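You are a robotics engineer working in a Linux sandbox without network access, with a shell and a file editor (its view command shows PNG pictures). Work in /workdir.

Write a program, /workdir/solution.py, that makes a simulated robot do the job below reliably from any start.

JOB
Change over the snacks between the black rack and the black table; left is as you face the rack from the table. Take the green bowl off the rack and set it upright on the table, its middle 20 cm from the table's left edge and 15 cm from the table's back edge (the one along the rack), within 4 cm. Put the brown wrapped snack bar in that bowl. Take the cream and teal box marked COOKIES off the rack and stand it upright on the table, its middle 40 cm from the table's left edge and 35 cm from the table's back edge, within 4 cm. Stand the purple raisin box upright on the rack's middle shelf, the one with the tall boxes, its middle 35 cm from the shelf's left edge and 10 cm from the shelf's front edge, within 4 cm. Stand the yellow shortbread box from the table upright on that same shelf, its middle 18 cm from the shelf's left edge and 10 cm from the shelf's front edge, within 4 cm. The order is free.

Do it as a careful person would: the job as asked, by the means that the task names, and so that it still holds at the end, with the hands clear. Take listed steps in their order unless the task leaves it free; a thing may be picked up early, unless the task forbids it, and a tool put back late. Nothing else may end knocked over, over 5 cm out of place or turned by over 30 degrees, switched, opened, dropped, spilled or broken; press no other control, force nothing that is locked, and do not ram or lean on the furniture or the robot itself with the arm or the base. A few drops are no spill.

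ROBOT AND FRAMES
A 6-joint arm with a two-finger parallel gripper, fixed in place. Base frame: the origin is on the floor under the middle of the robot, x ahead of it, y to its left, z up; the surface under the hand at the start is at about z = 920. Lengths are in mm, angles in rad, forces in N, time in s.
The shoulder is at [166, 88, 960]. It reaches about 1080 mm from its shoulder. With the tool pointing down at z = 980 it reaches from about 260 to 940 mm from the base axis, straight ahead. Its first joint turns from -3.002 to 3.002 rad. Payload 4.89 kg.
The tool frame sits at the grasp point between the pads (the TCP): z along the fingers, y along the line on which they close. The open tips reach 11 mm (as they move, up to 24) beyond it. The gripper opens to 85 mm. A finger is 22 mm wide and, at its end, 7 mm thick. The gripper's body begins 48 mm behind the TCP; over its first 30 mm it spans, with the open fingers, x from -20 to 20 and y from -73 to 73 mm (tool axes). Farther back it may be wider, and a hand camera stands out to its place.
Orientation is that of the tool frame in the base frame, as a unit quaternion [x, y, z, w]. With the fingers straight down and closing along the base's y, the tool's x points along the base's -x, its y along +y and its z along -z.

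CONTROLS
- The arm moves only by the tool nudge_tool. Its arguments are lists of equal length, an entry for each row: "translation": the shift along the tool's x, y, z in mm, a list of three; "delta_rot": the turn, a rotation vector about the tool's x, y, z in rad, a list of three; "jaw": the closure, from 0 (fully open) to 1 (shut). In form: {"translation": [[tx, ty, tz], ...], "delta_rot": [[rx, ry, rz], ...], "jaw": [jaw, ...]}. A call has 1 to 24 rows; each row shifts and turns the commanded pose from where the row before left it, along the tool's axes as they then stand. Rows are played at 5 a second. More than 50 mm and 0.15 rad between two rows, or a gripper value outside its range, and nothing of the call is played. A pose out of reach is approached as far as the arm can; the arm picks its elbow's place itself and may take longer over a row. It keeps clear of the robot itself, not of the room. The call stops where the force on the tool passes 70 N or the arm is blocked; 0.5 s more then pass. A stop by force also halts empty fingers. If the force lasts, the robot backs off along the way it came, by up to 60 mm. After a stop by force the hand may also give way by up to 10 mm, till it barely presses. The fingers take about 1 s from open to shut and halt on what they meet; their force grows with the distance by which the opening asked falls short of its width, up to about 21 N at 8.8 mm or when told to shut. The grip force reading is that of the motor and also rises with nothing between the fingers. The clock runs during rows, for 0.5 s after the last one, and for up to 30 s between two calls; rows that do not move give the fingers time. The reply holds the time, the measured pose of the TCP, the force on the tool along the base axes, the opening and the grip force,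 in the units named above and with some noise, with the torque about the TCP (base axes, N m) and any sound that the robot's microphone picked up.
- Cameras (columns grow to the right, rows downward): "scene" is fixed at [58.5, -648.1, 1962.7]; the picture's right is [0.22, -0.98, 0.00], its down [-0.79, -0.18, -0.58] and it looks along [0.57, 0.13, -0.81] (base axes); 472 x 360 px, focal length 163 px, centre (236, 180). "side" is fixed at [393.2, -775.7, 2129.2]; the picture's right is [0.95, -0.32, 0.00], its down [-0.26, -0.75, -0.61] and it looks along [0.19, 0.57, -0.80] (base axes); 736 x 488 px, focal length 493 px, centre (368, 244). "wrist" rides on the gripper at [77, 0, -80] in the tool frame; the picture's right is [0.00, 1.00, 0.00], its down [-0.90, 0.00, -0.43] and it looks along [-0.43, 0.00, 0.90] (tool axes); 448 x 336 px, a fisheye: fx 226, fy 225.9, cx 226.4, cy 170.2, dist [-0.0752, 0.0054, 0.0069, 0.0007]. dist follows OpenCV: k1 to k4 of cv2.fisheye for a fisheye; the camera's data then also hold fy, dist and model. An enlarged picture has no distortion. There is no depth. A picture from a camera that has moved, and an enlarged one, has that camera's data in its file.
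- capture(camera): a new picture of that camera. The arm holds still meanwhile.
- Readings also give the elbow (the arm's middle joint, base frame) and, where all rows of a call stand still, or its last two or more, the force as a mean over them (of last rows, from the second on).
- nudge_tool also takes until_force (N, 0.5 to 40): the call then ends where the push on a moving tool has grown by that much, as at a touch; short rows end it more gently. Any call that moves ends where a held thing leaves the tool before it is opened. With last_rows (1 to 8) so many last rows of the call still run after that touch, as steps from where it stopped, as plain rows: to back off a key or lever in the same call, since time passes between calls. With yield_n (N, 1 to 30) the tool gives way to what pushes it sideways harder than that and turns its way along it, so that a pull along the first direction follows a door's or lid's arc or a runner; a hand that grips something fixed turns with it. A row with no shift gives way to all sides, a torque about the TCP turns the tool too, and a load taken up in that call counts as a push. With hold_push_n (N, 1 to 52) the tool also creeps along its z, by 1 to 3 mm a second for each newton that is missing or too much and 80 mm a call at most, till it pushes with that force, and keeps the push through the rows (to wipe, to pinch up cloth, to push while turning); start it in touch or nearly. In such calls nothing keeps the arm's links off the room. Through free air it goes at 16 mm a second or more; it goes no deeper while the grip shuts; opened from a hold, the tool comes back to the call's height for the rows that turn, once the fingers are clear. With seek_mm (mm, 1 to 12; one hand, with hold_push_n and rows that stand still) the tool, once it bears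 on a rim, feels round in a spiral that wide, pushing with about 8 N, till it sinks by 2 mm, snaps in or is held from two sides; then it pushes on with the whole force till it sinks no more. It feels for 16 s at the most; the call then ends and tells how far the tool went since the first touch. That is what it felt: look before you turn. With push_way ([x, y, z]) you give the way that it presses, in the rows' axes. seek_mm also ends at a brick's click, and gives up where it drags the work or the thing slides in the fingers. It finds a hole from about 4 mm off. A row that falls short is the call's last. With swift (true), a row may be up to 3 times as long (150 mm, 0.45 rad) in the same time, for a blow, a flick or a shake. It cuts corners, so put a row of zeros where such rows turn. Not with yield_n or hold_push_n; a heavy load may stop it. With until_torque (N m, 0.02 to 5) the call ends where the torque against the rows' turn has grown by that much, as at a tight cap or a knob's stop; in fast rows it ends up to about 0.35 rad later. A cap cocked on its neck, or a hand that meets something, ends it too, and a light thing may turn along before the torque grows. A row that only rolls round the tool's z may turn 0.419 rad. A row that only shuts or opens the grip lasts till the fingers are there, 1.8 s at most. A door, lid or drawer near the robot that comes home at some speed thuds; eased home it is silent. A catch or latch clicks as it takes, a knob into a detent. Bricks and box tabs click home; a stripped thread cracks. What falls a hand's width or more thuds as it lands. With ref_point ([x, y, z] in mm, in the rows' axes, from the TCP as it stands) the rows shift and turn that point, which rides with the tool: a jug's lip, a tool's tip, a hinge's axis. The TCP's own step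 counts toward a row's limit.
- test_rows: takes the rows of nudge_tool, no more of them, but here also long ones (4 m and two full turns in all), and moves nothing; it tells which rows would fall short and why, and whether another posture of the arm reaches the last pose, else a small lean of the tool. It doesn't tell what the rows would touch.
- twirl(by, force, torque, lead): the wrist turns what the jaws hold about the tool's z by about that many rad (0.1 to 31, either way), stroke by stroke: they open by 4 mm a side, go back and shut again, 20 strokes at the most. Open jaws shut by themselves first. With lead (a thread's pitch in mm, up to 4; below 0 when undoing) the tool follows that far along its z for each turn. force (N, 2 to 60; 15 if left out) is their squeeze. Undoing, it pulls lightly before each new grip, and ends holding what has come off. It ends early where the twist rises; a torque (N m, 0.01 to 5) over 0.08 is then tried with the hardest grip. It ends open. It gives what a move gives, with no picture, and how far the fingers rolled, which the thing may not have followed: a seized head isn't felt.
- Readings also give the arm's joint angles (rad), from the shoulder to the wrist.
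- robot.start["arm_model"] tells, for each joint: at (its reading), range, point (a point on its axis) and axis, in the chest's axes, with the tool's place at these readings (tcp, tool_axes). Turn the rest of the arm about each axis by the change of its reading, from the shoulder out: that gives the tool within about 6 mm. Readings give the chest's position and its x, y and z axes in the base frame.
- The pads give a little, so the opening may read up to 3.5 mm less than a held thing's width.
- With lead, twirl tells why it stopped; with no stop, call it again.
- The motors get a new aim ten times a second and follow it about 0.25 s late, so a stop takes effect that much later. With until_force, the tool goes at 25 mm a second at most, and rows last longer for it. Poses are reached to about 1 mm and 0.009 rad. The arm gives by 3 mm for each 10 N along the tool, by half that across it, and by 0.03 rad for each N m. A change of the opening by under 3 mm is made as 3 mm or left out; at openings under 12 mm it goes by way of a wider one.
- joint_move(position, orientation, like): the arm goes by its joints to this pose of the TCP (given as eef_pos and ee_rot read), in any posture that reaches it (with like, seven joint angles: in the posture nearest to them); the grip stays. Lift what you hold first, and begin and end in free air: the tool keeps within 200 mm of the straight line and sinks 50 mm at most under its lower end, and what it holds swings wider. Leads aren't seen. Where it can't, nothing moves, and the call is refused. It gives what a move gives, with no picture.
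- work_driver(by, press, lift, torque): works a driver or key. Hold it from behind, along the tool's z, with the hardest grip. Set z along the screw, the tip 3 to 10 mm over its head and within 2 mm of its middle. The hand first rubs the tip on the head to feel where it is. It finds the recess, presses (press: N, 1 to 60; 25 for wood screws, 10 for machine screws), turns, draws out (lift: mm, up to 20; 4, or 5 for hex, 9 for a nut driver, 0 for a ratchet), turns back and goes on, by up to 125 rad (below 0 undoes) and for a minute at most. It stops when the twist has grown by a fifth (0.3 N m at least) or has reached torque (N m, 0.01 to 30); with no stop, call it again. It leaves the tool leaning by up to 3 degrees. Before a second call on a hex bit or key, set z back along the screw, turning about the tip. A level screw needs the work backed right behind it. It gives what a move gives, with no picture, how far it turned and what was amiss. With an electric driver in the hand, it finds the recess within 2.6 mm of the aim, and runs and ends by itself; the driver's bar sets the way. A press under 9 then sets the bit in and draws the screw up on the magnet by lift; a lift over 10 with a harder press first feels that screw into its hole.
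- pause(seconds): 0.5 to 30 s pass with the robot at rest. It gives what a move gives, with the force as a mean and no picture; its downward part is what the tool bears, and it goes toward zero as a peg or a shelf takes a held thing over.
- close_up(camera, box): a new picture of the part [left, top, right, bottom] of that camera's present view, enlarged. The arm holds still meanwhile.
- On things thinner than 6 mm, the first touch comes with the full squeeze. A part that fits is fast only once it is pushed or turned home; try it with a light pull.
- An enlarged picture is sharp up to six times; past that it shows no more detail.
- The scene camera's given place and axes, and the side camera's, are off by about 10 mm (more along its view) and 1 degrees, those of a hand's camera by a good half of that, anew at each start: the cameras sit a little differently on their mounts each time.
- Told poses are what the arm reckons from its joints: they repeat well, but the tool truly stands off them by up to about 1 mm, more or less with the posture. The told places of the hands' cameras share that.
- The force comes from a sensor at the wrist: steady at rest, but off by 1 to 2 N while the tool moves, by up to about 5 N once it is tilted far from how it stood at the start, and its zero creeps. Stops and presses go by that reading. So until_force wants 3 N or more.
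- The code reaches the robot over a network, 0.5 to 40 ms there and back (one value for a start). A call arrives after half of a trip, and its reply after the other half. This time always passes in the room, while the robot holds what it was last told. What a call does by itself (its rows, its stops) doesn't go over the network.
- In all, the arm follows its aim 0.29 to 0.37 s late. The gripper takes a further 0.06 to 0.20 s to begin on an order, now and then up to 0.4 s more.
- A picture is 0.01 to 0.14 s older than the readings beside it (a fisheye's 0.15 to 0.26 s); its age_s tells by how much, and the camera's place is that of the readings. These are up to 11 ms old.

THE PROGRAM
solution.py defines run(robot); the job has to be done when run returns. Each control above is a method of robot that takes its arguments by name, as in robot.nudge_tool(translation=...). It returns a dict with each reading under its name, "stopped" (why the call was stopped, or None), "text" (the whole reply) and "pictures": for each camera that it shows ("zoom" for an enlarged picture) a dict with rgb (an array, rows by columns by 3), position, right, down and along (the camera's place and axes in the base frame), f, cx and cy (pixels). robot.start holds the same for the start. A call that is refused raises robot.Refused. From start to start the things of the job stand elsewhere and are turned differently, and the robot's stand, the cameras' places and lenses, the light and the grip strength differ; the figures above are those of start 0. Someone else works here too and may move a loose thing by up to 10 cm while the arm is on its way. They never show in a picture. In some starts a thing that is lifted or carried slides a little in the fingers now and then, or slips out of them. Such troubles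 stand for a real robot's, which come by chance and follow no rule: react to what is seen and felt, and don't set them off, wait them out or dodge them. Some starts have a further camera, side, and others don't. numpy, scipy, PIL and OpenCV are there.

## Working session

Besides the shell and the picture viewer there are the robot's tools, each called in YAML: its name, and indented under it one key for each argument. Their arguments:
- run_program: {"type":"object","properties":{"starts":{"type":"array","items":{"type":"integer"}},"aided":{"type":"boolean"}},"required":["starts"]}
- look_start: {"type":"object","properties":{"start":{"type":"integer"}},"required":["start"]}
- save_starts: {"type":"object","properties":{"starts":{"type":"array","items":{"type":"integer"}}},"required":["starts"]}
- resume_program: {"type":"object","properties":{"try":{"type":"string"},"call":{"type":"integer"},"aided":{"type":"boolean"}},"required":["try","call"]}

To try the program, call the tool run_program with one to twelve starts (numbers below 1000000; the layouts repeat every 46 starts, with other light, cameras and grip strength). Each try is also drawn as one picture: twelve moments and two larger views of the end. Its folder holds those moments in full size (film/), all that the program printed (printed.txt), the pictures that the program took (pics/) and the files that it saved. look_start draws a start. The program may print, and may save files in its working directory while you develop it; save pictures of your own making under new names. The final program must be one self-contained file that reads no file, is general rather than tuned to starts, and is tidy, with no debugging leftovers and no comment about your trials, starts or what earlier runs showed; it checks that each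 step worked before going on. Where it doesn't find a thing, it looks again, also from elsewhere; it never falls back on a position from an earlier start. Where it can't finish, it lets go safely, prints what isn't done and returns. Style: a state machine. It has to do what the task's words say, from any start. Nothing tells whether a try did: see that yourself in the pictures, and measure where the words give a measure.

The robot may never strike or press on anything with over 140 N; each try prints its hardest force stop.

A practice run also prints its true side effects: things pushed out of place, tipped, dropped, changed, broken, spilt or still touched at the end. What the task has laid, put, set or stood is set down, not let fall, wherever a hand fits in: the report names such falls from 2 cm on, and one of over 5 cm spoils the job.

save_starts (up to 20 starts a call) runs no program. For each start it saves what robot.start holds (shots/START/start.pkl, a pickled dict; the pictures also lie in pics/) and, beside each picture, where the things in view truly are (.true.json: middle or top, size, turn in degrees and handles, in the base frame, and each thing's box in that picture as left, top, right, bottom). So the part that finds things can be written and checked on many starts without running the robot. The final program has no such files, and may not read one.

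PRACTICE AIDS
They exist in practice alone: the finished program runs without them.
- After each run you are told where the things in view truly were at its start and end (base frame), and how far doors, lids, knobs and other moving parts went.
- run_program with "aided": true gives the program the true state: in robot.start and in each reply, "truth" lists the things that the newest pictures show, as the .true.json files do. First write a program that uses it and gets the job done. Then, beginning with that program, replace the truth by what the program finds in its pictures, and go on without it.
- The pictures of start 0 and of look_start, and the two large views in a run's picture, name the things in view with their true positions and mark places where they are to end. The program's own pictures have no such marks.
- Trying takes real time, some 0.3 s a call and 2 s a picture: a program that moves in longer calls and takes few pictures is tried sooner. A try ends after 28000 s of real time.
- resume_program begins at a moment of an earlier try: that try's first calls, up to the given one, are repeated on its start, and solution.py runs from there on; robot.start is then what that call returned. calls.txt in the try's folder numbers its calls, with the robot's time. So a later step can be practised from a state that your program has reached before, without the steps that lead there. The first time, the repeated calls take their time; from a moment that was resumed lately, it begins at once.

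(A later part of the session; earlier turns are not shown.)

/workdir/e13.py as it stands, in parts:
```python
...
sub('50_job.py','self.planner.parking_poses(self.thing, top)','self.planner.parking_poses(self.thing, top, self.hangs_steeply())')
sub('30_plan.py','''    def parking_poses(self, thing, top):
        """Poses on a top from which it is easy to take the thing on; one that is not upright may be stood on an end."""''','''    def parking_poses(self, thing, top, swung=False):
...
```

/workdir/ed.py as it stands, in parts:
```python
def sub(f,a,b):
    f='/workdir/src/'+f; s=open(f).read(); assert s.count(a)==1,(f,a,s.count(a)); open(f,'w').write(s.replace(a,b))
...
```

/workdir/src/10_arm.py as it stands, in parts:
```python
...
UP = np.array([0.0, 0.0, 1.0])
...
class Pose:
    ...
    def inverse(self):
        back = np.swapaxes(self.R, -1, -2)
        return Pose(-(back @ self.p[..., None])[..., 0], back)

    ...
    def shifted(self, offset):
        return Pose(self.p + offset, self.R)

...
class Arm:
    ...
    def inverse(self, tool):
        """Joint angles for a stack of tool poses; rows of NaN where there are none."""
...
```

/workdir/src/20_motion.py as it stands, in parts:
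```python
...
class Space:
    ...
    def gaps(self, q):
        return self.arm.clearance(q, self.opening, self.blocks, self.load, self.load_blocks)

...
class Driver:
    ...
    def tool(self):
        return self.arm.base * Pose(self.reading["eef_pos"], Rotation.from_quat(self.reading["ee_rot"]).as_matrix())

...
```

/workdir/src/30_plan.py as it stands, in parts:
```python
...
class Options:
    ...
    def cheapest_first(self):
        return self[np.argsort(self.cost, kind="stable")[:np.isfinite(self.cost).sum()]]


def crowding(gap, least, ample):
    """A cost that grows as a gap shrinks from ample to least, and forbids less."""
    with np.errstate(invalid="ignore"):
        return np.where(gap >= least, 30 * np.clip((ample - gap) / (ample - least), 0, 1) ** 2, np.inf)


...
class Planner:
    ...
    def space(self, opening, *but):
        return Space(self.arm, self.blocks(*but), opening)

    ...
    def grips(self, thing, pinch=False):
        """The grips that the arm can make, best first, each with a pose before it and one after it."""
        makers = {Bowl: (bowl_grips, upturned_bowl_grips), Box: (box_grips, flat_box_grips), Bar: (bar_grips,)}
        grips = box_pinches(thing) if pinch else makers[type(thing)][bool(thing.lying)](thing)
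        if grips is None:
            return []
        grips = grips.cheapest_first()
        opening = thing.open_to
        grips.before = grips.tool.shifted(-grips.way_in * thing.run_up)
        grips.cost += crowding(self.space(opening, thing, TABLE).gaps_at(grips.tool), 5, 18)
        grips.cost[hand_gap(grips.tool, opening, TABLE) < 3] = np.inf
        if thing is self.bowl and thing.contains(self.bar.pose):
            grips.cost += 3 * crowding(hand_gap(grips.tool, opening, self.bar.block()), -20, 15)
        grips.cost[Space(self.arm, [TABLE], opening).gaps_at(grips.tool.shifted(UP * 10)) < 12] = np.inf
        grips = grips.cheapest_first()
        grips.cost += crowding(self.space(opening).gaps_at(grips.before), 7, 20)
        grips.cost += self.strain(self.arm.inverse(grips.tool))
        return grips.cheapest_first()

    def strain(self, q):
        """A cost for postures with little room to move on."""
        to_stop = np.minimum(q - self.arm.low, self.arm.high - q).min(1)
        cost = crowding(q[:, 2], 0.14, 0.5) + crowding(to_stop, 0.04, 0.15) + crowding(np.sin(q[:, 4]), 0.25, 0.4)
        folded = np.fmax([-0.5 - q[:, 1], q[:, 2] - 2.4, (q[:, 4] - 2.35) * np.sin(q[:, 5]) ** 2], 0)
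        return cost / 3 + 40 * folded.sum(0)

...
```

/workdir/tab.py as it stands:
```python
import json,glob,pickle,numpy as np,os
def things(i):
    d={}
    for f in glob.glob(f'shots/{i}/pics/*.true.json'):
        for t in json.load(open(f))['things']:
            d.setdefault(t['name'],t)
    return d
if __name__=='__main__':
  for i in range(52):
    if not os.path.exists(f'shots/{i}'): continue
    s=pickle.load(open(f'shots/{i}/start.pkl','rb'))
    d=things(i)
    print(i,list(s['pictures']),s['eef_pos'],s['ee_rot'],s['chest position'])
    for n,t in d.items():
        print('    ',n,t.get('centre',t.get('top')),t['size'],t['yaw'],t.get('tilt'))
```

```bash
cd /workdir && cat src/50_job.py
```

```text
# ----------------------------------------------------------------------------
# The job
# ----------------------------------------------------------------------------
class Job:
    """A state machine: each state is a method that returns the next one."""
    GOAL_TOLERANCE, MAY_BE_MOVED, POOR_PLAN = 27.0, 100.0, 50.0
    TRIES_EACH, MOST_TROUBLES = 8, 25
    # Drawn-in postures from which the hand camera looks round without coming near any furniture.
    LOOKOUTS = np.array([(0.2, -0.66, 1.45, 1.5, 1.85, -2.45), (-0.7, -0.66, 1.45, 1.6, 1.95, -2.45),
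                         (-0.75, -0.66, 1.45, 1.5, 2.25, -2.45)])
    # For each top, the points to look at in a search, and from how far.
    SWEEPS = {TABLE_Z: ([(250, -480, TABLE_Z), (550, -300, TABLE_Z), (300, -180, TABLE_Z)], 480),
              SHELF_Z: ([(230, 190, SHELF_Z + 30), (470, 170, SHELF_Z + 50), (370, 200, SHELF_Z + 40)], 380)}

    def __init__(self, robot):
        self.robot, self.things, self.driver = robot, job_things(), Driver(robot)
        self.arm, self.planner = self.driver.arm, Planner(self.driver, self.things)
        self.eyes, self.bowl, self.bar = Eyes(self.driver, self.things), self.things[0], self.things[-1]
        self.tries, self.parked, self.alarms = Counter(), Counter(), Counter()
        self.troubles, self.room_found, self.checked = 0, False, set()
        self.thing = self.plan = self.hold = self.place = None

    def run(self):
        state = self.find_room
        while state is not None:
            try:
                state = state()
            except Exception as trouble:
                print(f"{state.__name__}: {trouble}")
                self.troubles += 1
                state = self.recover if self.troubles < self.MOST_TROUBLES else \
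                    self.give_up if self.troubles == self.MOST_TROUBLES else self.finish

    # States ------------------------------------------------------------------
    def find_room(self):
        """Draws the arm in, looks round and finds the table; each new attempt tips the camera further."""
        self.driver.gauge_grip()
        space, q = Space(self.arm, [], FULL_OPENING), self.driver.joints
        drawn_in = [np.clip(q[0], -0.8, 0.1), *FOLDED[1:5], q[5]]
        for posture in [drawn_in, *self.LOOKOUTS - vec(0, 0, 0, 0.15, 0, 0) * self.troubles]:
            self.travel(space.by_joints(self.driver.joints, posture), space)
            self.eyes.snap()
        self.room_found = self.eyes.find_room()
        if not self.room_found:
            raise Trouble("the table is not to be made out")
        return self.survey

    def survey(self):
        """Looks over the table and the shelf for the things."""
        self.sweep(TABLE_Z, least_gap=45)
        self.room_found = self.eyes.tune()
        if not self.room_found:
            raise Trouble("the table is not where it seemed to be")
        views = {TABLE_Z: self.eyes.first_views[:], SHELF_Z: self.sweep(SHELF_Z)}
        for thing in self.things:
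            thing.pose, sure = self.eyes.search(thing, views[thing.top], places_on(thing.top, 13))
            thing.doubt = 0.0 if sure else 25.0
        return self.choose

    def choose(self):
        """Picks the next thing to move and plans how; only if none can go to its goal is one put aside."""
        self.update()
        for make_room in (False, True):
            for thing in self.things:
                if not self.is_waiting(thing) or (thing is self.bar and self.is_waiting(self.bowl) and not make_room):
                    continue
                self.update(thing, self.bowl if thing is self.bar else thing)
                self.plan = self.plan_for(thing, make_room) if self.is_waiting(thing) else None
                if self.plan is not None:
                    self.thing = thing
                    self.tries[thing] += 1
                    return self.approach
        return self.inspect

    def approach(self):
        """Takes the open hand to just before the thing, and looks whether it is still there."""
        thing, path = self.thing, self.plan.path
        space = self.planner.space(thing.open_to)
        self.checked.clear()
        self.driver.set_opening(thing.open_to)
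        self.travel(path, space)
        if self.eyes.follow(thing, self.eyes.snap()) is thing.pose or self.alarms[thing] >= 2:
            return getattr(self, self.plan.state)
        print(f"The {thing.name} is not where it was.")
        before, thing.doubt = thing.pose, self.MAY_BE_MOVED
        near = Space(self.arm, [thing.whereabouts()], thing.open_to).gaps(path) < 24
        self.travel(path[max(np.argmax(near) - 2, 0):][::-1], space)
        self.driver.set_opening(FULL_OPENING)
        self.update(thing)
        self.alarms[thing] += thing.pose is not None and thing.strayed(before) < 10
        return self.choose

    def swing_round(self):
        """Turns a box with a stroke of the shut fingers."""
        stroke, line = self.plan.stroke, self.driver.line
        self.thing.doubt = 40.0
        self.driver.set_opening(0)
        if not line(stroke.tool, 5, until_force=6):
            line(stroke.tool.shifted(stroke.pull), 4, until_force=8)
            line(self.driver.tool.towards(stroke.tool, 0.15), 5)
        line(self.driver.tool.shifted(stroke.before.p - stroke.tool.p), 8)
        self.driver.set_opening(FULL_OPENING)
        return self.choose

    def drag(self):
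        """Presses on a lying thing and drags it until it juts out over an edge."""
        thing, line, track = self.thing, self.driver.line, self.plan.track
        tools, axes, thing.doubt = track * self.plan.press, thing.pose.R, 25.0
        self.driver.set_opening(PRESS_OPENING)
        if line(tools[0].shifted(UP * 12), 5, until_force=6) or not line(tools[0].shifted(-UP * 10), 2, until_force=4):
            raise Trouble(f"the top of the {thing.name} is not where it should be")
        for leg in (1, 2):
            self.check(line(tools[leg], 8, hold_push_n=8, push_way=(-tools.R[0, 2]).tolist()))
            thing.pose = track[leg] * Pose(np.zeros(3), axes)
        line(tools[2].shifted(UP * 30), 5)
        self.driver.set_opening(FULL_OPENING)
        return self.choose

    def take(self):
        """Closes in and grips."""
        thing, grip = self.thing, self.plan.grip
        thing.doubt = 30.0
        if self.driver.line(grip.tool, 5, until_force=6):
            raise Trouble(f"the hand met something on its way to the {thing.name}")
        if thing is self.bowl and thing.lying:
            shares = np.linspace(0, 1, 25)[1:]
            self.driver.play(grip.tool.towards(grip.tool.shifted(grip.rise), shares),
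                             1 - np.interp(shares, [0, 1], [thing.open_to, 12]) / FULL_OPENING, until_force=12)
        if thing.grip_force is None:
            self.driver.set_opening(0)
        else:
            self.driver.squeeze(thing.width - thing.pad_give, thing.grip_force)
        if not self.is_holding(thing):
            raise Trouble(f"the fingers did not close on the {thing.name}")
        self.hold = grip.hold
        return self.lift

    def lift(self):
        raised = self.planner.lift_off(self.thing, self.driver.tool, self.hold, self.plan.low)
        if raised is not None:
            self.check(self.driver.line(raised, 6))
        self.has_shifted()
        return self.carry

    def carry(self):
        """Takes the held thing to just over its place, with a look at it before the last stretch and after it."""
        thing, plan, joints = self.thing, self.plan, self.driver.joints
        unswung = Pose(np.zeros(3), plan.grip.hold.R @ self.hold.R.T) * self.hold
        for hold in [self.hold] if self.hangs_steeply() else [unswung, self.hold]:
            places = self.planner.places(thing, hold, plan.poses, plan.pose_cost, joints, plan.low, self.hold)
            if len(places):
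                break
        for i in [i for i in (0, 3, 12, 40) if i < len(places)]:
            path = self.planner.carry_route(thing, self.hold, joints, places[i], plan.low)
            if path is not None:
                self.place = places[i]
                far = np.flatnonzero(np.linalg.norm(self.arm.forward(path).p - self.place.above.p, axis=1) > 200)
                for leg in [path[:far[-1] + 1], path[far[-1]:]] if plan.watched and len(far) > 8 else [path]:
                    self.travel(leg, self.planner.carrying(thing, self.hold), 0.7)
                    if self.has_shifted():
                        return self.carry
                self.check_bowl()
                return self.roll_upright if np.linalg.norm(self.place.touch.p - self.place.tool.p) > 22 else self.set_down
        raise Trouble(f"there is no way to carry the {thing.name}")

    def roll_upright(self):
        """Stands a box that has swung down in the fingers on its lowest edge, and rolls it back over that edge."""
        place, driver, shares = self.place, self.driver, np.linspace(0, 1, 13)[1:, None]
        driver.line(place.touch.shifted(-UP * 8), 4, until_force=4)
        self.check()
        turns = rotation(shares * rotvec(place.pose.R @ (place.touch * self.hold).R.T))
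        arc = place.edge + turns @ (place.touch.p - place.edge) + (1 - shares) * (driver.tool.p - place.touch.p)
        driver.play(Pose(arc + shares * UP * 12, np.tile(place.tool.R, (len(arc), 1, 1))), until_force=15)
        self.hold = place.tool.inverse() * place.pose
        return self.set_down

    def set_down(self):
        """Lowers the thing until it touches; a touch that comes early has to come twice, with the thing standing flat."""
        touched_at = -np.inf
        for height, step in ((20, 5), (-14, 1.8), (-14, 1.8), (-40, 1.8), (-70, 1.8)):
            stopped = self.driver.line(self.place.tool.shifted(UP * height), step, until_force=4)
            self.check()
            if stopped:
                height = self.driver.tool.p[2] - self.place.tool.p[2]
                if height < 7:
                    return self.release
                if abs(height - touched_at) < 2.5:
                    self.check_bowl()
                    self.has_shifted()
                    tipped = self.place.pose.R @ (self.driver.tool * self.hold).R.T
                    return self.lift if Pose(np.zeros(3), tipped).tilt > rad(12) else self.release
                touched_at = height
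        raise Trouble(f"the {self.thing.name} did not touch down")

    def release(self):
        thing, place = self.thing, self.place
        self.driver.set_opening(thing.release_to, rows=4)
        self.let_go(doubt=12.0)
        thing.fallen = not thing.upright
        self.check(self.driver.line(self.driver.tool.shifted(place.after.p - place.tool.p), 10))
        self.driver.set_opening(FULL_OPENING)
        return self.choose

    def recover(self):
        """Goes on with a thing that is still in the hand; else draws the hand back to look anew."""
        thing = self.thing
        if not self.room_found:
            return self.find_room if self.troubles < 3 else self.finish
        if self.hold is not None and self.is_holding(thing):
            self.plan.troubles += 1
            if self.plan.troubles > 1:
                self.divert(thing.top if self.plan.low or self.plan.troubles > 3 else TABLE_Z)
            return self.lift if self.plan.troubles < 6 else self.give_up
        if self.hold is not None:
            self.let_go(self.MAY_BE_MOVED)
            thing.fallen = True
        self.draw_back()
        return self.choose

    def inspect(self):
        """Looks at all that has not been seen since the last move; what is not right is taken up again."""
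        seen = len(self.checked)
        self.update(*self.things)
        return self.choose if len(self.checked) > seen else self.finish

    def give_up(self):
        """Lowers a held thing on to whatever is under it and lets go."""
        if self.hold is not None:
            if self.is_holding(self.thing) and not self.driver.line(self.driver.tool.shifted(-UP * 500), 3, until_force=5):
                return self.finish
            self.let_go(self.MAY_BE_MOVED)
            self.draw_back()
        return self.finish

    def finish(self):
        undone = [thing.name for thing in self.things if not self.is_done(thing)]
        print("Not done: " + ", ".join(undone) if undone else "All done.")

    # What the states know ----------------------------------------------------
    def is_done(self, thing):
        if thing.pose is None or thing.doubt:
            return False
        if thing is self.bar:
            return self.bowl.contains(thing.pose)
        offset = thing.pose.p - UP * thing.size[2] / 2 - thing.goal
        return thing.upright and np.hypot(*offset[:2]) < self.GOAL_TOLERANCE and abs(offset[2]) < 15

    def is_waiting(self, thing):
        """A thing that has slipped from the fingers is set down anew even if it landed on its goal."""
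        if thing.pose is None or self.tries[thing] >= self.TRIES_EACH:
            return False
        return thing.fallen or not self.is_done(thing)

    def is_holding(self, thing):
        return self.driver.grip > 3 and max(thing.width - 9, 1.5) < self.driver.opening < thing.width + 7

    def hangs_steeply(self):
        """Whether the held thing has swung down too far to be rolled back over its lowest edge."""
        return np.linalg.norm(rotvec(self.hold.R @ self.plan.grip.hold.R.T)) > rad(46)

    def check(self, stopped=None):
        if self.hold is not None and not self.is_holding(self.thing):
            raise Trouble(f"the {self.thing.name} has left the fingers")
        if stopped:
            raise Trouble(stopped)

    def check_bowl(self):
        """Looks whether the bowl is still under the bar; if it is not, the bar goes back on the table for now."""
        bowl, bar = self.bowl, self.bar
        if self.thing is bar and bowl.contains(self.place.pose) and self.alarms[bar, bowl] < 2:
            pose = self.eyes.follow(bowl, self.eyes.snap(), [bar.block(self.driver.tool * self.hold)])
            if pose is not bowl.pose:
                bowl.pose, bowl.doubt = pose or bowl.pose, 15.0 if pose else self.MAY_BE_MOVED
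                self.alarms[bar, bowl] += 1
                self.divert(TABLE_Z)
                raise Trouble("the bowl is not where it was")

    def has_shifted(self):
        """Looks whether a held box has slid or swung in the fingers, and notes how it now hangs."""
        if not self.plan.watched:
            return False
        hold = self.eyes.in_hand(self.thing, self.plan.grip.hold, self.hold)
        self.check()
        if hold is self.hold:
            return False
        print(f"The {self.thing.name} has shifted in the fingers.")
        self.hold = hold
        self.plan.watched -= 1
        return True

    def divert(self, top):
        """Changes the plan: the held thing is to be put aside on a top."""
        self.plan.poses, self.plan.pose_cost = self.planner.parking_poses(self.thing, top, self.hangs_steeply())

    def plan_for(self, thing, make_room):
        """A good transfer to the goal; failing that, one to a place from which the thing is easier to take."""
        if thing is self.bar and (self.bowl.pose is None or self.bowl.lying):
            return None
        plan, is_box = self.planner.transfer(thing, *self.planner.goal_poses(thing)), isinstance(thing, Box)
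        if plan and (plan.cost < self.POOR_PLAN or not is_box or thing.on_shelf or self.parked[thing]):
            return plan
        if self.is_done(thing) or self.parked[thing] >= 4:
            return plan
        if not (make_room or thing.lying or (is_box and thing.on_shelf)):
            return None
        parking = self.planner.parking_poses(thing, thing.top)
        detour = self.planner.transfer(thing, *parking)
        if not detour and not plan and thing.lying:
            detour = self.planner.drag(thing)
        if not detour and is_box and thing.on_shelf and thing.upright:
            detour = self.planner.transfer(thing, *parking, pinch=True) or self.planner.stroke(thing)
        self.parked[thing] += bool(detour)
        return detour or plan

    # Moving ------------------------------------------------------------------
    def travel(self, path, space, pace=1.0):
        self.check(self.driver.follow(path, pace * np.interp(space.gaps(path), [10, 50], [0.35, 0.95])))

    def let_go(self, doubt):
        """Notes that the thing is out of the hand, somewhere near where it was held."""
        thing = self.thing
        thing.pose, thing.doubt, self.hold = thing.resting(self.driver.tool * self.hold), doubt, None

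    def draw_back(self):
        """Opens the hand and takes it away from the thing that it was at."""
        if self.thing is not None:
            self.driver.set_opening(self.thing.open_to, rows=3)
            way_out = self.planner.way_out(self.thing)
            if way_out is not None:
                self.driver.line(way_out, 5, until_force=10)
        self.driver.set_opening(FULL_OPENING)

    # Looking -----------------------------------------------------------------
    def look_at(self, target, distance, hidden=(), least_gap=28, unlike=2, side=None):
        """Takes a picture of a point from the best viewpoint that differs from those of the last pictures."""
        space = self.planner.space(self.driver.opening)
        views = self.planner.viewpoints(target, distance, space, hidden, least_gap, self.eyes.last_views[-unlike:], side)
        for i in [i for i in (0, 10, 50) if i < len(views)]:
            path = space.route(self.driver.joints, views.q[i], max(least_gap - 5, 24))
            if path is not None:
                self.travel(path, space)
                break
        return self.eyes.snap()

    def sweep(self, top, least_gap=28):
        spots, distance = self.SWEEPS[top]
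        return [self.look_at(vec(*spot), distance, least_gap=least_gap) for spot in spots]

    def update(self, *wanted):
        """Looks at the wanted things and at all whose places are in doubt, unless that has just been done."""
        while True:
            due = [thing for thing in self.things if thing not in self.checked
                   and (thing in wanted or thing.pose is None or thing.doubt)]
            if not due:
                return
            thing = max(due, key=lambda thing: thing.doubt)
            if thing is self.bar and self.bowl not in self.checked and self.bowl.contains(thing.pose):
                thing = self.bowl
            self.locate(thing)
            self.checked.add(thing)

    def locate(self, thing):
        """Looks closely where a thing should be and, failing that, searches its own top and then the other."""
        own = thing.top
        for top, lenient in ((None, False), (own, False), (TABLE_Z + SHELF_Z - own, False), (own, True)):
            if top is not None:
                thing.pose, thing.top = None, top
                thing.pose, thing.doubt = self.eyes.search(thing, self.sweep(top), places_on(top, 13))[0], 25.0
            if thing.pose is not None and self.look_closely(thing, lenient):
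                return
        thing.pose, thing.top = None, own

    def look_closely(self, thing, lenient):
        """Fixes a thing's pose from two near views; tells whether it was there.

        If lenient, a doubtful fit will do once other views have given the same pose.
        """
        for attempt in range(3):
            aimed, distance = thing.pose.p, 300 + thing.doubt
            views = [self.look_at(aimed, distance, [thing], unlike=2 + 2 * (attempt > 0)) for _ in range(2)]
            pose, sure = self.eyes.search(thing, views, places_near(aimed, 190))
            shift = np.linalg.norm(pose.p - aimed) if pose else np.inf
            if (sure and distance < 340 and shift < 110) or (lenient and attempt > 0 and shift < 6):
                thing.pose, thing.doubt = pose, 0.0
                self.note_the_rest(thing, views)
                if isinstance(thing, Box) and (thing.fallen or not thing.upright):
                    self.find_way_up(thing, views)
                return True
            if pose is None and attempt > 0:
                break
            thing.pose, thing.doubt = pose or thing.pose, 15.0 if sure else 35.0 if pose else self.MAY_BE_MOVED
        return False

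    def find_way_up(self, box, views):
        """Tells the top of a fallen box from its bottom by its print, looking at either broad face if need be."""
        normal = box.pose.R[:, 1] * np.sign((self.arm.pivot + UP * 500 - box.pose.p) @ box.pose.R[:, 1])
        for side in (normal, -normal, normal, None):
            way_up = self.eyes.way_up(box, views)
            if way_up or side is None:
                break
            views = views + [self.look_at(box.pose.p, 280, [box], side=side)]
        if way_up < 0:
            box.pose = box.pose * Pose(np.zeros(3), rotation([0, np.pi, 0]))
        box.fallen = True

    def note_the_rest(self, thing, views):
        """Takes from views of one thing what they show of the others."""
        if thing is self.bowl and self.eyes.finds_in(thing, self.bar, views):
            lie = about_z(self.bar.pose.yaw if self.bar.pose else 0)
            self.bar.pose, self.bar.doubt = Pose(thing.pose.p + UP * 12, lie), 0.0
            self.checked.add(self.bar)
        for other in self.things:
            if other is not thing and other not in self.checked and other.pose is not None and not other.doubt:
                if not (other is self.bar and self.is_done(other)) and self.eyes.misses(other, views):
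                    other.doubt = self.MAY_BE_MOVED


def run(robot):
    Job(robot).run()
```

```bash
cd /workdir && cat src/15_room.py src/20_motion.py
```

```text
# ----------------------------------------------------------------------------
# The furniture, in the room frame, and the things of the job
# ----------------------------------------------------------------------------
TABLE_Z, TABLE_LENGTH, TABLE_DEPTH = 920.0, 1475.0, 829.0
SHELF_Z, SHELF_LEFT, SHELF_FRONT = 1265.0, -81.0, 39.0
POSTS, POST_Y = (-72.0, 778.0), 45.0

TABLE = Block.spanning((0, TABLE_LENGTH), (-TABLE_DEPTH, 0), (0, TABLE_Z))
SHELF = Block.spanning((-90, 795), (34, 650), (1224, SHELF_Z))
RACK = [Block.spanning((-90, 795), (34, 650), (0, 957)), Block.spanning((-90, 795), (34, 650), (1538, 2300)),
        Block.spanning((300, 795), (10, 100), (1578, 1700))]
RACK += [Drum(Pose([x, POST_Y, 1150]), [42, 42, 2300]) for x in POSTS]
# Where the stock on the shelf and the gear on the table are kept.
STOCK = [Block.spanning((632, 700), (45, 245), (SHELF_Z, 1430)), Block.spanning((-20, 400), (465, 650), (SHELF_Z, 1490)),
         Block.spanning((400, 795), (350, 650), (SHELF_Z, 1490)), Block.spanning((0, 120), (-670, -390), (900, 955)),
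         Block.spanning((790, TABLE_LENGTH), (-TABLE_DEPTH, -400), (TABLE_Z, 1000))]
FURNITURE = [TABLE, SHELF] + RACK + STOCK
# Where the middle of a thing may lie for it to jut out safely over a free edge of its top.
LEDGES = {TABLE_Z: [(x, 18 - TABLE_DEPTH) for x in range(70, 420, 30)] + [(18, y) for y in range(-340, -100, 25)],
          SHELF_Z: [(x, SHELF_FRONT + 18) for x in range(100, 560, 40)]}
# Where a thing that has not been seen yet may stand.
UNSEEN_ON_TABLE = Block.spanning((40, 760), (-560, 0), (TABLE_Z, TABLE_Z + 140))
UNSEEN_ON_SHELF = Block.spanning((60, 640), (30, 470), (SHELF_Z, SHELF_Z + 140))

# The two broad faces of the cookie, the shortbread and the raisin box, upright, from dark (0) to pale (9).
PRINTS = np.array([[list(map(int, face)) for face in row.split()] for row in """
    877787787879 420688888889   444432234444 354444444444   144455454441 988888888889
    887777687878 654888888889   333332222333 588888888886   011111111110 666666665555
    978888888889 338889988899   211101001112 699999999997   375666677673 788899984432
    999888889999 677789821079   312112011112 699988899997   243444444442 789989984443
    978978989879 889889975699   455565444444 598888888996   110000112343 899989994433
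    765766767767 889889999999   888988887777 588888888886   887667789789 888999984432
    866756767768 789888888889   999887789999 588777778885   987554567999 788888884432
    878878888878 788888788889   999766689999 466664545543   864445745888 688878873322
    232222222332 777777777788   988767788999 454451111111   875665454788 222255553111
    122220000233 777777777777   888778888888 454440000001   777777777667 000165563221
    """.strip().splitlines()], np.float32).swapaxes(0, 1)


def top_under(point):
    return SHELF_Z if point[2] > SHELF_Z and point[1] > SHELF_FRONT - 10 else TABLE_Z


class Thing:
    """A loose thing. Its axes: x along its length, y through its thickness, z up when it stands upright.

    Its hues are the logarithms of red over green and blue over green; pale tells how much white belongs to it.
    It is called lying if it rests so that the fingers cannot take it on a bare top.
    """
    attitudes, pad_give, lying = [np.eye(3)], 0.3, False

    def __init__(self, name, size, hues, pale, top, goal):
        self.name, self.size, self.hues, self.pale = name, vec(*size), np.array(hues), pale
        self.top, self.goal, self.width = top, goal and vec(*goal), size[1]
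        self.pose, self.doubt, self.fallen = None, 0.0, False

    @property
    def pose(self):
        return self._pose

    @pose.setter
    def pose(self, pose):
        self._pose = pose
        if pose is not None:
            self.top = top_under(pose.p)

    def block(self, pose=None):
        return Block(pose or self.pose, self.size)

    def whereabouts(self):
        """A block that holds the thing, wherever it may be."""
        if self.pose is None:
            return UNSEEN_ON_SHELF if self.on_shelf else UNSEEN_ON_TABLE
        if self.doubt:
            return Block(Pose(self.pose.p, about_z(self.pose.yaw)), self.size + vec(2, 2, 0) * self.doubt)
        return self.block()

    def corners(self):
        return np.stack(grid(*np.outer(self.size, [-0.5, 0.5])), 1)

    def outline(self):
        """Points on the edges, in the thing's own frame."""
        points = np.stack(grid(*[np.linspace(-0.5, 0.5, int(side / 28) + 2) for side in self.size]), 1)
        return points[(np.abs(points) > 0.49).sum(1) >= 2] * self.size

    @property
    def on_shelf(self):
        return self.top == SHELF_Z

    @property
    def support(self):
        return SHELF if self.on_shelf else TABLE

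    @property
    def upright(self):
        return self.pose.tilt < 0.2

    def strayed(self, before):
        """How far the thing's outline now lies from where it lay in an earlier pose."""
        return np.abs(self.block(before).distance(self.pose.apply(self.outline()))).max()

    def resting(self, pose):
        """The pose in which the thing comes to rest when it is let go in another."""
        k = np.argmax(np.abs(pose.R[2]))
        turn = np.cross(pose.R[:, k] * np.sign(pose.R[2, k]), UP)
        return Pose([*pose.p[:2], top_under(pose.p) + self.size[k] / 2],
                    rotation(unit(turn) * np.arcsin(np.linalg.norm(turn))) @ pose.R)

    def standing_at(self, places, yaws):
        return Pose(places + UP * self.size[2] / 2, about_z(yaws))


class Box(Thing):
    attitudes = [np.eye(3), rotation([np.pi / 2, 0, 0]), rotation([0, np.pi / 2, 0])]
    grip_force, pad_give, open_to, run_up = 13.0, 2.2, FULL_OPENING, 75.0

    def __init__(self, *details, prints):
        super().__init__(*details)
        self.prints = prints

    @property
    def release_to(self):
        return self.width + 32

    @property
    def lying(self):
        return abs(self.pose.R[2, 1]) > 0.5


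class Bar(Thing):
    grip_force, open_to, run_up, release_to = 10.0, 74.0, 70.0, 50.0

    def corners(self):
        """A pillow, widest at its seams."""
        return np.concatenate([super().corners() * [0.74, 0.7, 1], super().corners()[::2] * [1, 1, 0]])


class Bowl(Thing):
    PROFILE = np.array([(31, 0), (45, 9), (57, 23), (66, 38), (71, 49)], float)
    WALL_SLOPE = rad(62)
    grip_force, run_up, release_to = None, 50.0, 34.0

    def __init__(self, *details):
        super().__init__(*details)
        self.width = 5.0

    @property
    def attitudes(self):
        return [np.eye(3)] + [rotation([np.pi, 0, 0])] * self.fallen

    @property
    def lying(self):
        return self.pose is not None and self.pose.R[2, 2] < 0

    @property
    def open_to(self):
        return 66.0 if self.lying else 38.0

    def block(self, pose=None):
        return Drum(pose or self.pose, self.size)

    def strayed(self, before):
        return np.linalg.norm(self.pose.p - before.p)

    def contains(self, pose):
        if pose is None or self.pose is None or self.lying:
            return False
        return np.hypot(*(pose.p - self.pose.p)[:2]) < 45 and abs(pose.p[2] - self.pose.p[2]) < 45

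    def rings(self, count, profile):
        ring = heading(np.linspace(0, 2 * np.pi, count, endpoint=False))
        return np.concatenate([ring * r + UP * (z - self.size[2] / 2) for r, z in profile])

    def corners(self):
        return self.rings(36, self.PROFILE)

    def outline(self):
        return self.rings(16, self.PROFILE[::2])


def on_shelf(from_left, from_front):
    return SHELF_LEFT + from_left, SHELF_FRONT + from_front, SHELF_Z


def job_things():
    """The things in the order in which they are best moved."""
    green, teal, yellow, purple, brown = (-0.38, -0.21), (-0.8, 0), (0.16, -0.7), (0.4, 0.33), (0.24, -0.27)
    return [Bowl("green bowl", (142, 142, 49), [green], 0.25, SHELF_Z, (200, -150, TABLE_Z)),
            Box("cookie box", (162, 37, 124), [teal], 1.0, SHELF_Z, (400, -350, TABLE_Z), prints=PRINTS[:2]),
            Box("shortbread box", (150, 45, 75), [yellow], 0.4, TABLE_Z, on_shelf(180, 100), prints=PRINTS[2:4]),
            Box("raisin box", (98, 36, 135), [purple], 0.4, TABLE_Z, on_shelf(350, 100), prints=PRINTS[4:]),
            Bar("snack bar", (125, 34, 21), [brown], 0.3, TABLE_Z, None)]


# ----------------------------------------------------------------------------
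# Paths
# ----------------------------------------------------------------------------
class Trouble(Exception):
    """A step did not work out; the job looks again and goes on from what it sees."""


class Space:
    """What a move has to keep clear of, with the hand as it is for that move."""

    def __init__(self, arm, blocks, opening, load=None, load_blocks=None):
        self.arm, self.blocks, self.opening, self.load, self.load_blocks = arm, blocks, opening, load, load_blocks

    def gaps(self, q):
        return self.arm.clearance(q, self.opening, self.blocks, self.load, self.load_blocks)

    def gaps_at(self, tools):
        return self.gaps(self.arm.inverse(tools))

    def straight(self, a, b):
        """Joint angles along the straight way between two tool poses, or None."""
        steps = max(np.linalg.norm(b.p - a.p) / 8, np.linalg.norm(rotvec(b.R @ a.R.T)) / 0.025)
        path = self.arm.inverse(a.towards(b, np.linspace(0, 1, int(steps) + 2)))
        return path if np.abs(np.diff(path, axis=0)).max() < 0.2 else None

    @staticmethod
    def by_joints(a, b):
        return np.linspace(a, b, int(np.abs((b - a) * JOINT_LEVERS).sum() / 14) + 2)

    def _passable(self, q, ends, margin):
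        """True for postures that keep the margin, which shrinks near the route's ends to what there is."""
        wanted = np.full(len(q), margin)
        for end, gap in zip(*ends):
            wanted = np.minimum(wanted, gap - 2 + 0.04 * np.abs((q - end) * JOINT_LEVERS).sum(1))
        fine = self.arm.within_range(q) | (np.abs(q - ends[0][0]).max(1) < 0.3)
        if self.load is not None:
            fine &= self._carried_well(self.arm.forward(q), self.arm.forward(ends[0]))
        fine[fine] = self.gaps(q[fine]) >= wanted[fine]
        return fine

    def _carried_well(self, tools, ends):
        """True where the load leans no more than at the route's ends, and is not out over the floor."""
        leans = np.arccos(np.clip(tools.R[:, 2] @ ends.R[:, 2].T, -1, 1)).sum(1)
        middle = self.load.mean(0, keepdims=True)
        left = min(ends.apply(middle)[:, 0, 0].min() - 10, 70)
        turn_over = np.arccos(np.clip(ends.R[0, 2] @ ends.R[1, 2], -1, 1))
        return ((leans < turn_over + 0.24) | (turn_over > 1.7)) & (tools.apply(middle)[:, 0, 0] > left)

    def _leg(self, a, b, ends, margin):
        """A clear way from a to b by the joints or in a straight line, or None."""
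        for way in (lambda: self.by_joints(a, b), lambda: self.straight(self.arm.forward(a), self.arm.forward(b))):
            path = way()
            if path is not None and np.abs(path[[0, -1]] - [a, b]).max() < 0.05:
                if self._passable(path[::5], ends, margin).all() and self._passable(path, ends, margin).all():
                    return path
        return None

    def _stations(self, start, goal, count, rng):
        """Postures to pass through: round both ends, and between them."""
        a, b = self.arm.forward(start), self.arm.forward(goal)
        share = np.clip(rng.uniform(-0.4, 1.4, count), 0, 1)
        tools = a.towards(b, share)
        spread = rng.uniform(0.1, 1, (count, 1))
        offset = rng.normal([0, -110, 20], [150, 130, 110], (count, 3)) * spread
        turn = rng.normal(0, 1.1, count) * spread[:, 0] ** 1.5
        turn[::5] = rng.uniform(-np.pi, np.pi, len(turn[::5]))
        q = self.arm.inverse(Pose(tools.p + offset, about_z(turn) @ tools.R))
        if self.load is None:
            blend = start + share[:, None] * (goal - start) + rng.normal(0, 0.45, (count, 6)) * spread
            folded = blend.copy()
            folded[:, 1:4] = FOLDED[1:4] + rng.normal(0, 0.3, (count, 3))
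            q = np.concatenate([q, blend, folded[::2]])
        return rng.permutation(q[self.arm.within_range(q)])

    def _chain(self, nodes, ends, margin):
        """A chain of clear legs from the first node to the second by way of neighbours, or None."""
        cost = cdist(nodes * JOINT_LEVERS, nodes * JOINT_LEVERS)
        rank = cost.argsort(1).argsort(1)
        rank[:2] //= 4
        i, j = np.nonzero(np.triu(np.minimum(rank, rank.T) <= 12, 1))
        clear = self._passable((nodes[i] + nodes[j]) / 2, ends, margin)
        graph, checked = np.zeros_like(cost), set()
        graph[i[clear], j[clear]] = cost[i[clear], j[clear]]
        for _ in range(120):
            before = dijkstra(graph, directed=False, indices=1, return_predecessors=True)[1]
            if before[0] < 0:
                break
            chain = [0]
            while chain[-1] != 1:
                chain.append(before[chain[-1]])
            for i, j in zip(chain, chain[1:]):
                if (i, j) not in checked and self._leg(nodes[i], nodes[j], ends, margin) is None:
                    graph[i, j] = graph[j, i] = 0
                    break
                checked.add((i, j))
            else:
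                return nodes[chain]
        return None

    def route(self, start, goal, margin=24.0):
        """A short, clear path between two postures, or None."""
        ends = np.array([start, goal]), self.gaps(np.array([start, goal]))
        direct = self._leg(start, goal, ends, margin)
        if direct is not None:
            return direct
        rng = np.random.default_rng(1)
        for count, margin in ((150, margin), (500, margin * 0.75), (1000, margin * 0.5)):
            stations = self._stations(start, goal, count * 6, rng)[:count * 4]
            chain = self._chain(np.concatenate([ends[0], stations[self._passable(stations, ends, margin)][:count]]),
                                ends, margin)
            if chain is not None:
                return self._cut_short(chain, ends, margin)
        return None

    def _cut_short(self, chain, ends, margin):
        legs, at = [], 0
        while at < len(chain) - 1:
            for ahead in range(len(chain) - 1, at, -1):
                leg = self._leg(chain[at], chain[ahead], ends, margin)
                if leg is not None:
                    legs.append(leg)
                    at = ahead
                    break
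        return np.concatenate(legs)


class Driver:
    """Sends moves to the robot and keeps its last reading, in the arm's working frame."""

    def __init__(self, robot):
        self.robot, self.reading, self.arm = robot, robot.start, Arm(robot.start)
        self.jaw, self.give = 0.0, None

    @property
    def tool(self):
        return self.arm.base * Pose(self.reading["eef_pos"], Rotation.from_quat(self.reading["ee_rot"]).as_matrix())

    @property
    def joints(self):
        return np.delete(np.array(self.reading["joint angles"], float), 2)

    @property
    def opening(self):
        return self.reading["opening"]

    @property
    def grip(self):
        return self.reading["grasp_force"]

    @property
    def force(self):
        return self.arm.base.R @ self.reading["wrist_force"]

    def play(self, tools, jaws=None, **options):
        """Goes through up to 24 tool poses; tells why the call was stopped, if it was."""
        now = self.tool
        before = Pose(np.concatenate([[now.p], tools.p[:-1]]), np.concatenate([[now.R], tools.R[:-1]]))
        steps = before.inverse() * tools
        jaws = np.full(len(tools.p), self.jaw) if jaws is None else np.asarray(jaws, float)
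        self.reading = self.robot.nudge_tool(translation=steps.p.tolist(), delta_rot=rotvec(steps.R).tolist(),
                                             jaw=jaws.tolist(), **options)
        self.jaw = float(jaws[-1])
        return self.reading["stopped"]

    def rest(self):
        """Lets the arm and its readings settle."""
        self.reading = self.robot.pause(seconds=0.5)

    def set_opening(self, opening, rows=1):
        """Moves the fingers, gently if there are several rows for it."""
        jaw = float(np.clip(1 - opening / FULL_OPENING, 0, 1))
        for _ in range(3):
            ramp = np.linspace(np.clip(1 - self.opening / FULL_OPENING, 0, 1), jaw, rows + 1)[1:]
            if not self.play(self.tool.towards(self.tool, np.zeros(rows + 2)), [*ramp, jaw, jaw]):
                break

    def gauge_grip(self):
        """Learns how far the fingers give for each newton, from the force with which they shut on nothing."""
        self.set_opening(0)
        self.give = 5.7 / np.clip(self.grip, 12, 60) + 0.1
        self.set_opening(FULL_OPENING)

    def squeeze(self, touch, force):
        """Shuts the fingers with a given force on a thing that they touch at a given opening."""
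        for _ in range(3):
            asked = touch - force * self.give
            self.set_opening(touch + 4.5)
            self.set_opening(asked)
            if abs(self.grip - force) < 0.35 * force or self.grip < 1.5:
                break
            touch = asked + self.grip * self.give

    def line(self, tool, step, **options):
        """Goes straight to a tool pose, by about step mm a row."""
        start = self.tool
        rows = int(max(np.linalg.norm(tool.p - start.p), 250 * np.linalg.norm(rotvec(tool.R @ start.R.T))) / step) + 1
        for part in np.array_split(np.arange(1, rows + 1), (rows + 23) // 24):
            stopped = self.play(start.towards(tool, part / rows), **options)
            if stopped:
                return stopped
        return None

    def follow(self, path, pace):
        """Plays a path of postures with soft starts and ends; pace is a share of the top speed."""
        tools = self.arm.forward(path)
        shifts = np.linalg.norm(np.diff(tools.p, axis=0), axis=1)
        turns = np.linalg.norm(rotvec(tools.R[1:] @ np.swapaxes(tools.R[:-1], 1, 2)), axis=1)
        effort = np.maximum.reduce([shifts / 44, turns / 0.13, np.abs(np.diff(path, axis=0)).max(1) / 0.15])
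        along = np.concatenate([[0], np.cumsum(effort / np.broadcast_to(pace, len(path))[1:] + 1e-9)])
        calls = int(along[-1] / 20.5) + 1
        for call in range(calls):
            length = along[-1] / calls
            rows = int(np.ceil(length)) + 3
            speed = np.minimum(np.minimum(np.arange(1, rows + 1), np.arange(rows, 0, -1)) / 4, 1)
            marks = length * (call + np.cumsum(speed) / speed.sum())
            leg = self.arm.forward(np.stack([np.interp(marks, along, column) for column in path.T], 1))
            stopped = self.play(leg) or self.short_of(leg[-1])
            if stopped:
                if "held thing" not in stopped:
                    self.note_stuck(path)
                return stopped
        return None

    def short_of(self, tool):
        error = self.tool.inverse() * tool
        return "the arm fell short" if np.linalg.norm(error.p) > 12 or np.linalg.norm(rotvec(error.R)) > 0.07 else None

    def note_stuck(self, path):
        """Marks the posture just ahead on a path, so that later plans keep away from it."""
        away = np.abs((path - self.joints) * JOINT_LEVERS).sum(1)
        here = np.argmin(away)
        self.arm.stuck_at.append(path[here + np.argmin(np.abs(away[here:] - 100))])
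```

```bash
cd /workdir && cat p9.py g6.py offl.py p6.py ed.py
```

```text
from p6 import *
rng=np.random.default_rng(int(sys.argv[2])); np.random.seed(1)
for i in eval(sys.argv[1]):
  for k in eval(sys.argv[3]):
    j=mkjob(i); t=j.things[k]; shelf=len(sys.argv)>4
    for o in j.things[:k]:
        o.pose=o.standing_at(o.goal,rng.uniform(0,3) if k else 0)
    att=rotation([np.pi,0,0]) if k==0 else rotation([np.pi/2,0,0])
    for _ in range(500):
        h=np.abs(att[2])@t.size/2
        p=Pose([rng.uniform(200,550),rng.uniform(80,220),SHELF_Z+h] if shelf else [rng.uniform(180,550),rng.uniform(-450,-100),TABLE_Z+h],about_z(rng.uniform(0,7))@att)
        if least_gap(p.apply(t.outline())[None],0,j.planner.blocks(t,TABLE,SHELF))[0]>8: break
    t.pose=p; t.fallen=True
    for o in j.things[k+1:]: j.tries[o]=0
    print(f'{i}:',t.name[:3],j.arm.pivot[:2].round(),p.p[:2].round(),play(j),flush=True)
from p6 import *
for l,x in ((0,220),(8,280),(24,130),(2,220)):
    j=mkjob(l); t=j.things[0]; P=j.planner; t.fallen=True; t.pose=Pose([x,-811,944.5],rotation([np.pi,0,0]))
    g=P.grips(t); print(l,len(g),g.cost.round(), np.degrees(np.arctan2(g.tool.R[:,1,2],g.tool.R[:,0,2])).round(),g.tool.R[:,2,1])
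    poses,cost=P.goal_poses(t)
    for i in range(min(len(g),4)):
        gr=g[i]; tool=gr.tool.shifted(gr.rise); pl=P.places(t,gr.hold,poses,cost,j.arm.inverse(gr.tool)[0]); r=P.lift_off(t,tool,gr.hold)
        print('  ',len(pl),j.arm.inverse(gr.tool)[0],j.arm.inverse(tool)[0],P.carrying(t,gr.hold,TABLE).gaps_at(tool),r and (r.p-tool.p), r and P.carry_route(t,gr.hold,j.arm.inverse(r)[0],pl[0]) is not None, P.space(66).route(j.driver.joints,j.arm.inverse(gr.before)[0]) is not None)
import glob,pickle,time,sys
def load_src(upto='99'):
    return ''.join(open(f).read() for f in sorted(glob.glob('/workdir/src/*.py')) if f.split('/')[-1][:2]<=upto)
exec(compile(load_src(),'all','exec'))
from tab import things as _things
np.set_printoptions(suppress=True,precision=2,linewidth=170)
TN={'green bowl':'bowl'}
def true_room(i):
    T=_things(i%46)['black table']; return Pose(vec(*T['top'][:2],0),about_z(rad(T['yaw'])))*Pose([-737.2,414.5,0])
class FakeRobot:
    def __init__(s,i): s.start=pickle.load(open(f'/workdir/shots/{i}/start.pkl','rb'))
def setup(i):
    d=Driver(FakeRobot(i%46)); base=true_room(i).inverse(); d.arm.stand_in(base); th=job_things(); tr=_things(i%46)
    for t in th: r=tr[TN.get(t.name,t.name)]; t.pose=base*Pose(r['centre'],about_z(rad(r['yaw'])))
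    return d,th,Planner(d,th)
def setq(d,q):
    d.reading=dict(d.reading); d.reading['joint angles']=np.insert(q,2,0)
def desc(tool):
    z=tool.R[:,2]; return f'az{np.degrees(np.arctan2(z[1],z[0])):.0f} dip{np.degrees(np.arcsin(-z[2])):.0f} cam{tool.R[2,0]:.1f}'
from offl import *
def mkjob(i):
    j=Job(FakeRobot(i%46)); base=true_room(i).inverse(); j.arm.stand_in(base); tr=offl_things(i%46)
    for t in j.things: r=tr[TN.get(t.name,t.name)]; t.pose=base*Pose(r['centre'],about_z(rad(r['yaw'])))
    j.update=lambda *a: None
    q=FOLDED.copy(); q[0]=max(-j.arm.base.yaw-.2,-1.3); setq(j.driver,q); return j
from tab import things as offl_things
def play(j,hook=None):
    s=''; t0=time.time()
    for n in range(14):
        if j.choose().__name__!='approach': break
        t,p=j.thing,j.plan
        if hook and hook(j): s+=f' <{t.name[:3]} moved>'; continue
        if p.state=='drag':
            t.pose=(p.track[2]*Pose(np.zeros(3),t.pose.R)).shifted(np.random.normal(0,2,3)*[1,1,0]); setq(j.driver,j.arm.inverse((p.track[2]*p.press).shifted(UP*30))[0])
            s+=f' [DRAG {t.pose.p[:2].round()} {"bend" if np.abs(p.track.p[1]-p.track.p[0]).max()>1 else ""} t{np.degrees(p.track.yaw[2]):.0f} d{np.degrees(np.arcsin(-p.press.R[2,2])):.0f}]'; continue
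        if p.state=='swing_round':
            k=p.stroke; sg=np.sign(np.cross(k.tool.p-t.pose.p,k.pull)[2]); piv=t.pose.p+unit((t.pose.p-k.tool.p)*[1,1,0])*30
            t.pose=Pose(piv+unit(k.pull)*10,about_z(sg*rad(28)))*t.pose.shifted(-piv); setq(j.driver,j.arm.inverse(k.before.shifted(k.pull))[0])
            s+=f' [STROKE {k.cost:.0f} {desc(k.tool)} h{k.tool.p[2]-SHELF_Z:.0f}]'; continue
        sk=np.degrees(wrap(np.arctan2(p.grip.tool.R[1,1],p.grip.tool.R[0,1])-t.pose.yaw-np.pi/2,np.pi))
        x=(f' sk{sk:.0f}' if 'bowl' not in t.name and abs(sk)>1 else '')+f' d{np.degrees(np.arcsin(-p.grip.tool.R[2,2])):.0f}' +(f' h{p.place.above.p[2]-p.place.tool.p[2]:.0f}' if p.place.pose.p[2]>1200 else '')+(f' D{t.pose.p[2]+t.size[2]/2-p.grip.tool.p[2]:.0f}' if 'box' in t.name else '')
        t.pose=p.place.pose; t.fallen=not t.upright and isinstance(t,Box); setq(j.driver,j.arm.inverse(p.place.after)[0])
        tag='PINCH' if p.low else '' if j.is_done(t) else 'PARK' if t.upright else 'END'
        s+=f" [{t.name[:3]}{tag} {p.cost:.0f}{x}]"
    und=[t.name for t in j.things if not j.is_done(t)]
    return s+(f' STUCK {und}' if und else '')+f' {time.time()-t0:.0f}s'
if __name__=='__main__':
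    for i in eval(sys.argv[1]): print(f'{i}:'+play(mkjob(i)),flush=True)
def sub(f,a,b):
    f='/workdir/src/'+f; s=open(f).read(); assert s.count(a)==1,(f,a,s.count(a)); open(f,'w').write(s.replace(a,b))
def between(f,a,b,new):
    f='/workdir/src/'+f; s=open(f).read(); i=s.index(a); j=s.index(b,i); open(f,'w').write(s[:i]+new+s[j:])
```

```bash
cd /workdir && python - <<'E'
from ed import *
sub('30_plan.py','''        grips.cost += self.strain(self.arm.inverse(grips.tool))
        return grips.cheapest_first()
''','''        grips.cost += self.strain(self.arm.inverse(grips.tool))
        if thing is self.bowl and thing.lying:
            risen = self.arm.inverse(grips.tool.shifted(grips.rise + UP * 10))
            grips.cost += crowding(self.space(opening, thing).gaps(risen), 8, 24) + self.strain(risen)
        return grips.cheapest_first()
''')
E
(timeout 550 python p9.py 'range(0,24,2)' 1 '[0]' > p9a.txt 2>&1 &) ; timeout 550 python p9.py 'range(24,46,2)' 2 '[0]' > p9b.txt 2>&1; sleep 20; cat p9a.txt p9b.txt | cut -c1-230
```

```text
0: gre [-237. -358.] [ 302. -174.]  [DRAG [ 313. -812.] bend t0 d90] [gre 21 d-0] [coo 36 sk8 d27 D50] [sho 33 sk8 d30 h52 D40] [rai 12 d21 h52 D50] [sna 6 d90] 11s
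2: gre [-287. -358.] [ 348. -403.]  [DRAG [ 218. -809.]  t0 d70] [gre 21 d-0] [coo 36 d27 D50] [rai 10 d15 h52 D50] [sna 6 d90] [shoPARK 43 d65 D20] [sho 40 d50 h52 D20] 12s
4: gre [-280. -340.] [ 371. -409.]  [cooPINCH 237 sk-48 d12 h10 D62] [cooPARK 182 d12 h52 D50] [cooPARK 182 d12 h52 D50] [cooPARK 182 d12 h52 D50] [sho 49 d55 h40 D20] [raiPARK 182 d65 D30] [raiPARK 178 d24 D50] [raiPARK 170 d24 D
6: gre [-287. -458.] [ 399. -359.]  [DRAG [ 313. -813.]  t0 d90] [gre 20 d-0] [coo 30 d15 D50] [sho 41 sk-16 d27 h52 D40] [rai 14 d27 h52 D40] [sna 6 d90] 4s
8: gre [-287. -458.] [ 235. -163.]  [coo 34 d30 D40] [rai 14 d24 h52 D40] [DRAG [ 310. -808.]  t0 d90] [gre 20 d-0] [sna 8 d90] [shoPARK 44 d65 D20] [sho 42 d50 h52 D20] 16s
10: gre [-338. -508.] [ 260. -226.]  [DRAG [ 369. -812.] bend t0 d90] [gre 21 d-0] [STROKE 87 az57 dip18 cam-0.0 h69] [coo 44 sk8 d21 D40] [sho 30 d30 h52 D40] [rai 12 d24 h52 D50] [sna 28 d90] 8s
12: gre [-287. -357.] [ 189. -214.]  [DRAG [ 338. -811.] bend t0 d90] [gre 22 d-0] [cooPINCH 59 sk-28 d18 h10 D79] [coo 31 d15 D50] [rai 11 d24 h52 D50] [sna 15 d75] [shoPARK 42 d70 D20] [sho 42 d50 h52 D20] 18s
14: gre [-188. -358.] [ 271. -181.]  [coo 34 d27 D50] [sho 31 d30 h52 D40] [rai 22 sk16 d30 h52 D50] STUCK ['green bowl', 'snack bar'] 6s
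16: gre [-288. -458.] [ 488. -428.]  [DRAG [ 310. -810.]  t0 d90] [gre 20 d-0] [cooPINCH 61 sk-22 d15 h10 D79] [coo 30 d15 D50] [rai 17 sk8 d27 h52 D40] [sna 6 d90] [shoPARK 49 d65 D20] [sho 42 d50 h52 D20] 44s
18: gre [-287. -458.] [ 436. -387.]  [DRAG [ 312. -809.]  t0 d90] [gre 20 d-0] [cooPINCH 95 sk48 d22 h10 D40] [coo 30 d15 D50] [sho 31 d30 h52 D40] [rai 10 d15 h52 D50] [sna 7 d90] 8s
20: gre [-238. -308.] [ 219. -228.]  [DRAG [ 222. -812.] bend t0 d50] [gre 22 d-0] [coo 30 d15 D50] [sho 31 d30 h52 D40] [sna 8 d90] [raiPARK 31 d65 D30] [rai 15 d27 h52 D40] 11s
22: gre [-237. -308.] [ 438. -405.]  [DRAG [ 218. -812.]  t0 d50] [gre 22 d-0] [cooPINCH 56 sk-33 d22 h10 D79] [coo 31 d15 D50] [sho 31 d30 h52 D40] [rai 15 sk-8 d24 h52 D40] [sna 21 sk-10 d75] 10s
24: gre [-338. -358.] [ 340. -216.]  [DRAG [ 193. -812.] bend t0 d70] [gre 20 d-0] [coo 34 d30 D50] [rai 10 d15 h52 D50] [sho 42 d40 h52 D20] [sna 14 d75] 6s
26: gre [-280. -340.] [ 437. -412.]  [cooPARK 196 sk8 d15 h52 D50] [cooPARK 182 d12 h52 D50] [cooPARK 182 d12 h52 D50] [cooPARK 182 d12 h52 D50] [sho 40 d45 h52 D20] [raiPARK 178 d24 D50] [raiPARK 178 d24 D50] [raiPARK 170 d24 D50
28: gre [-270. -499.] [ 255. -140.]  [DRAG [ 158. -809.] bend t0 d90] [gre 21 d-0] [coo 30 d15 D50] [sho 30 d30 h52 D40] [rai 31 sk-16 d24 h52 D40] [sna 6 d90] 5s
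30: gre [-287. -359.] [ 217. -436.]  [DRAG [ 223. -813.]  t0 d70] [gre 21 d-0] [coo 36 sk-8 d15 D50] [sho 31 d30 h52 D40] [rai 10 d15 h52 D50] [sna 7 d90] 6s
32: gre [-237. -309.] [ 410. -274.]  [DRAG [ 220. -808.]  t0 d50] [gre 22 d-0] [coo 37 d27 D50] [sho 31 d30 h52 D40] [rai 11 d24 h52 D50] [sna 7 d90] 11s
34: gre [-287. -408.] [ 435. -256.]  [DRAG [ 279. -812.]  t0 d90] [gre 20 d-0] [coo 30 d15 D50] [sho 30 d30 h52 D40] [rai 21 sk-8 d15 h52 D50] [sna 6 d90] 5s
36: gre [-270. -500.] [ 290. -125.]  [DRAG [ 158. -811.] bend t0 d90] [gre 21 d-0] [cooPINCH 122 sk-55 d12 h10 D79] [coo 31 d15 D50] [sho 31 d30 h52 D40] [rai 10 d15 h52 D50] [sna 55 sk20 d65] 12s
38: gre [-287. -357.] [ 486. -411.]  [DRAG [ 220. -810.]  t0 d70] [gre 21 d-0] [coo 30 d15 D50] [sho 31 d30 h52 D40] [rai 10 d15 h52 D50] [sna 15 d75] 5s
40: gre [-237. -309.] [ 374. -448.]  [DRAG [ 222. -809.]  t0 d50] [gre 22 d-0] [coo 34 d30 D40] [sho 33 d21 h52 D40] [rai 48 sk24 d24 h52 D40] [sna 8 d90] 14s
42: gre [-188. -358.] [ 407. -350.]  [cooPINCH 205 sk-33 d22 h10 D79] [cooPARK 176 d12 h52 D50] [cooPARK 176 d12 h52 D50] [cooPARK 176 d12 h52 D50] [sho 40 d45 h52 D20] [raiPARK 178 d65 D30] [raiPARK 169 d27 D40] [raiPARK 162 d27 
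44: gre [-287. -308.] [ 536. -429.]  [DRAG [ 162. -812.]  t0 d50] [gre 21 d-0] [coo 33 sk-8 d15 D50] [sho 33 sk-8 d30 h52 D40] [rai 26 sk8 d27 h52 D40] [sna 6 d90] 5s
```

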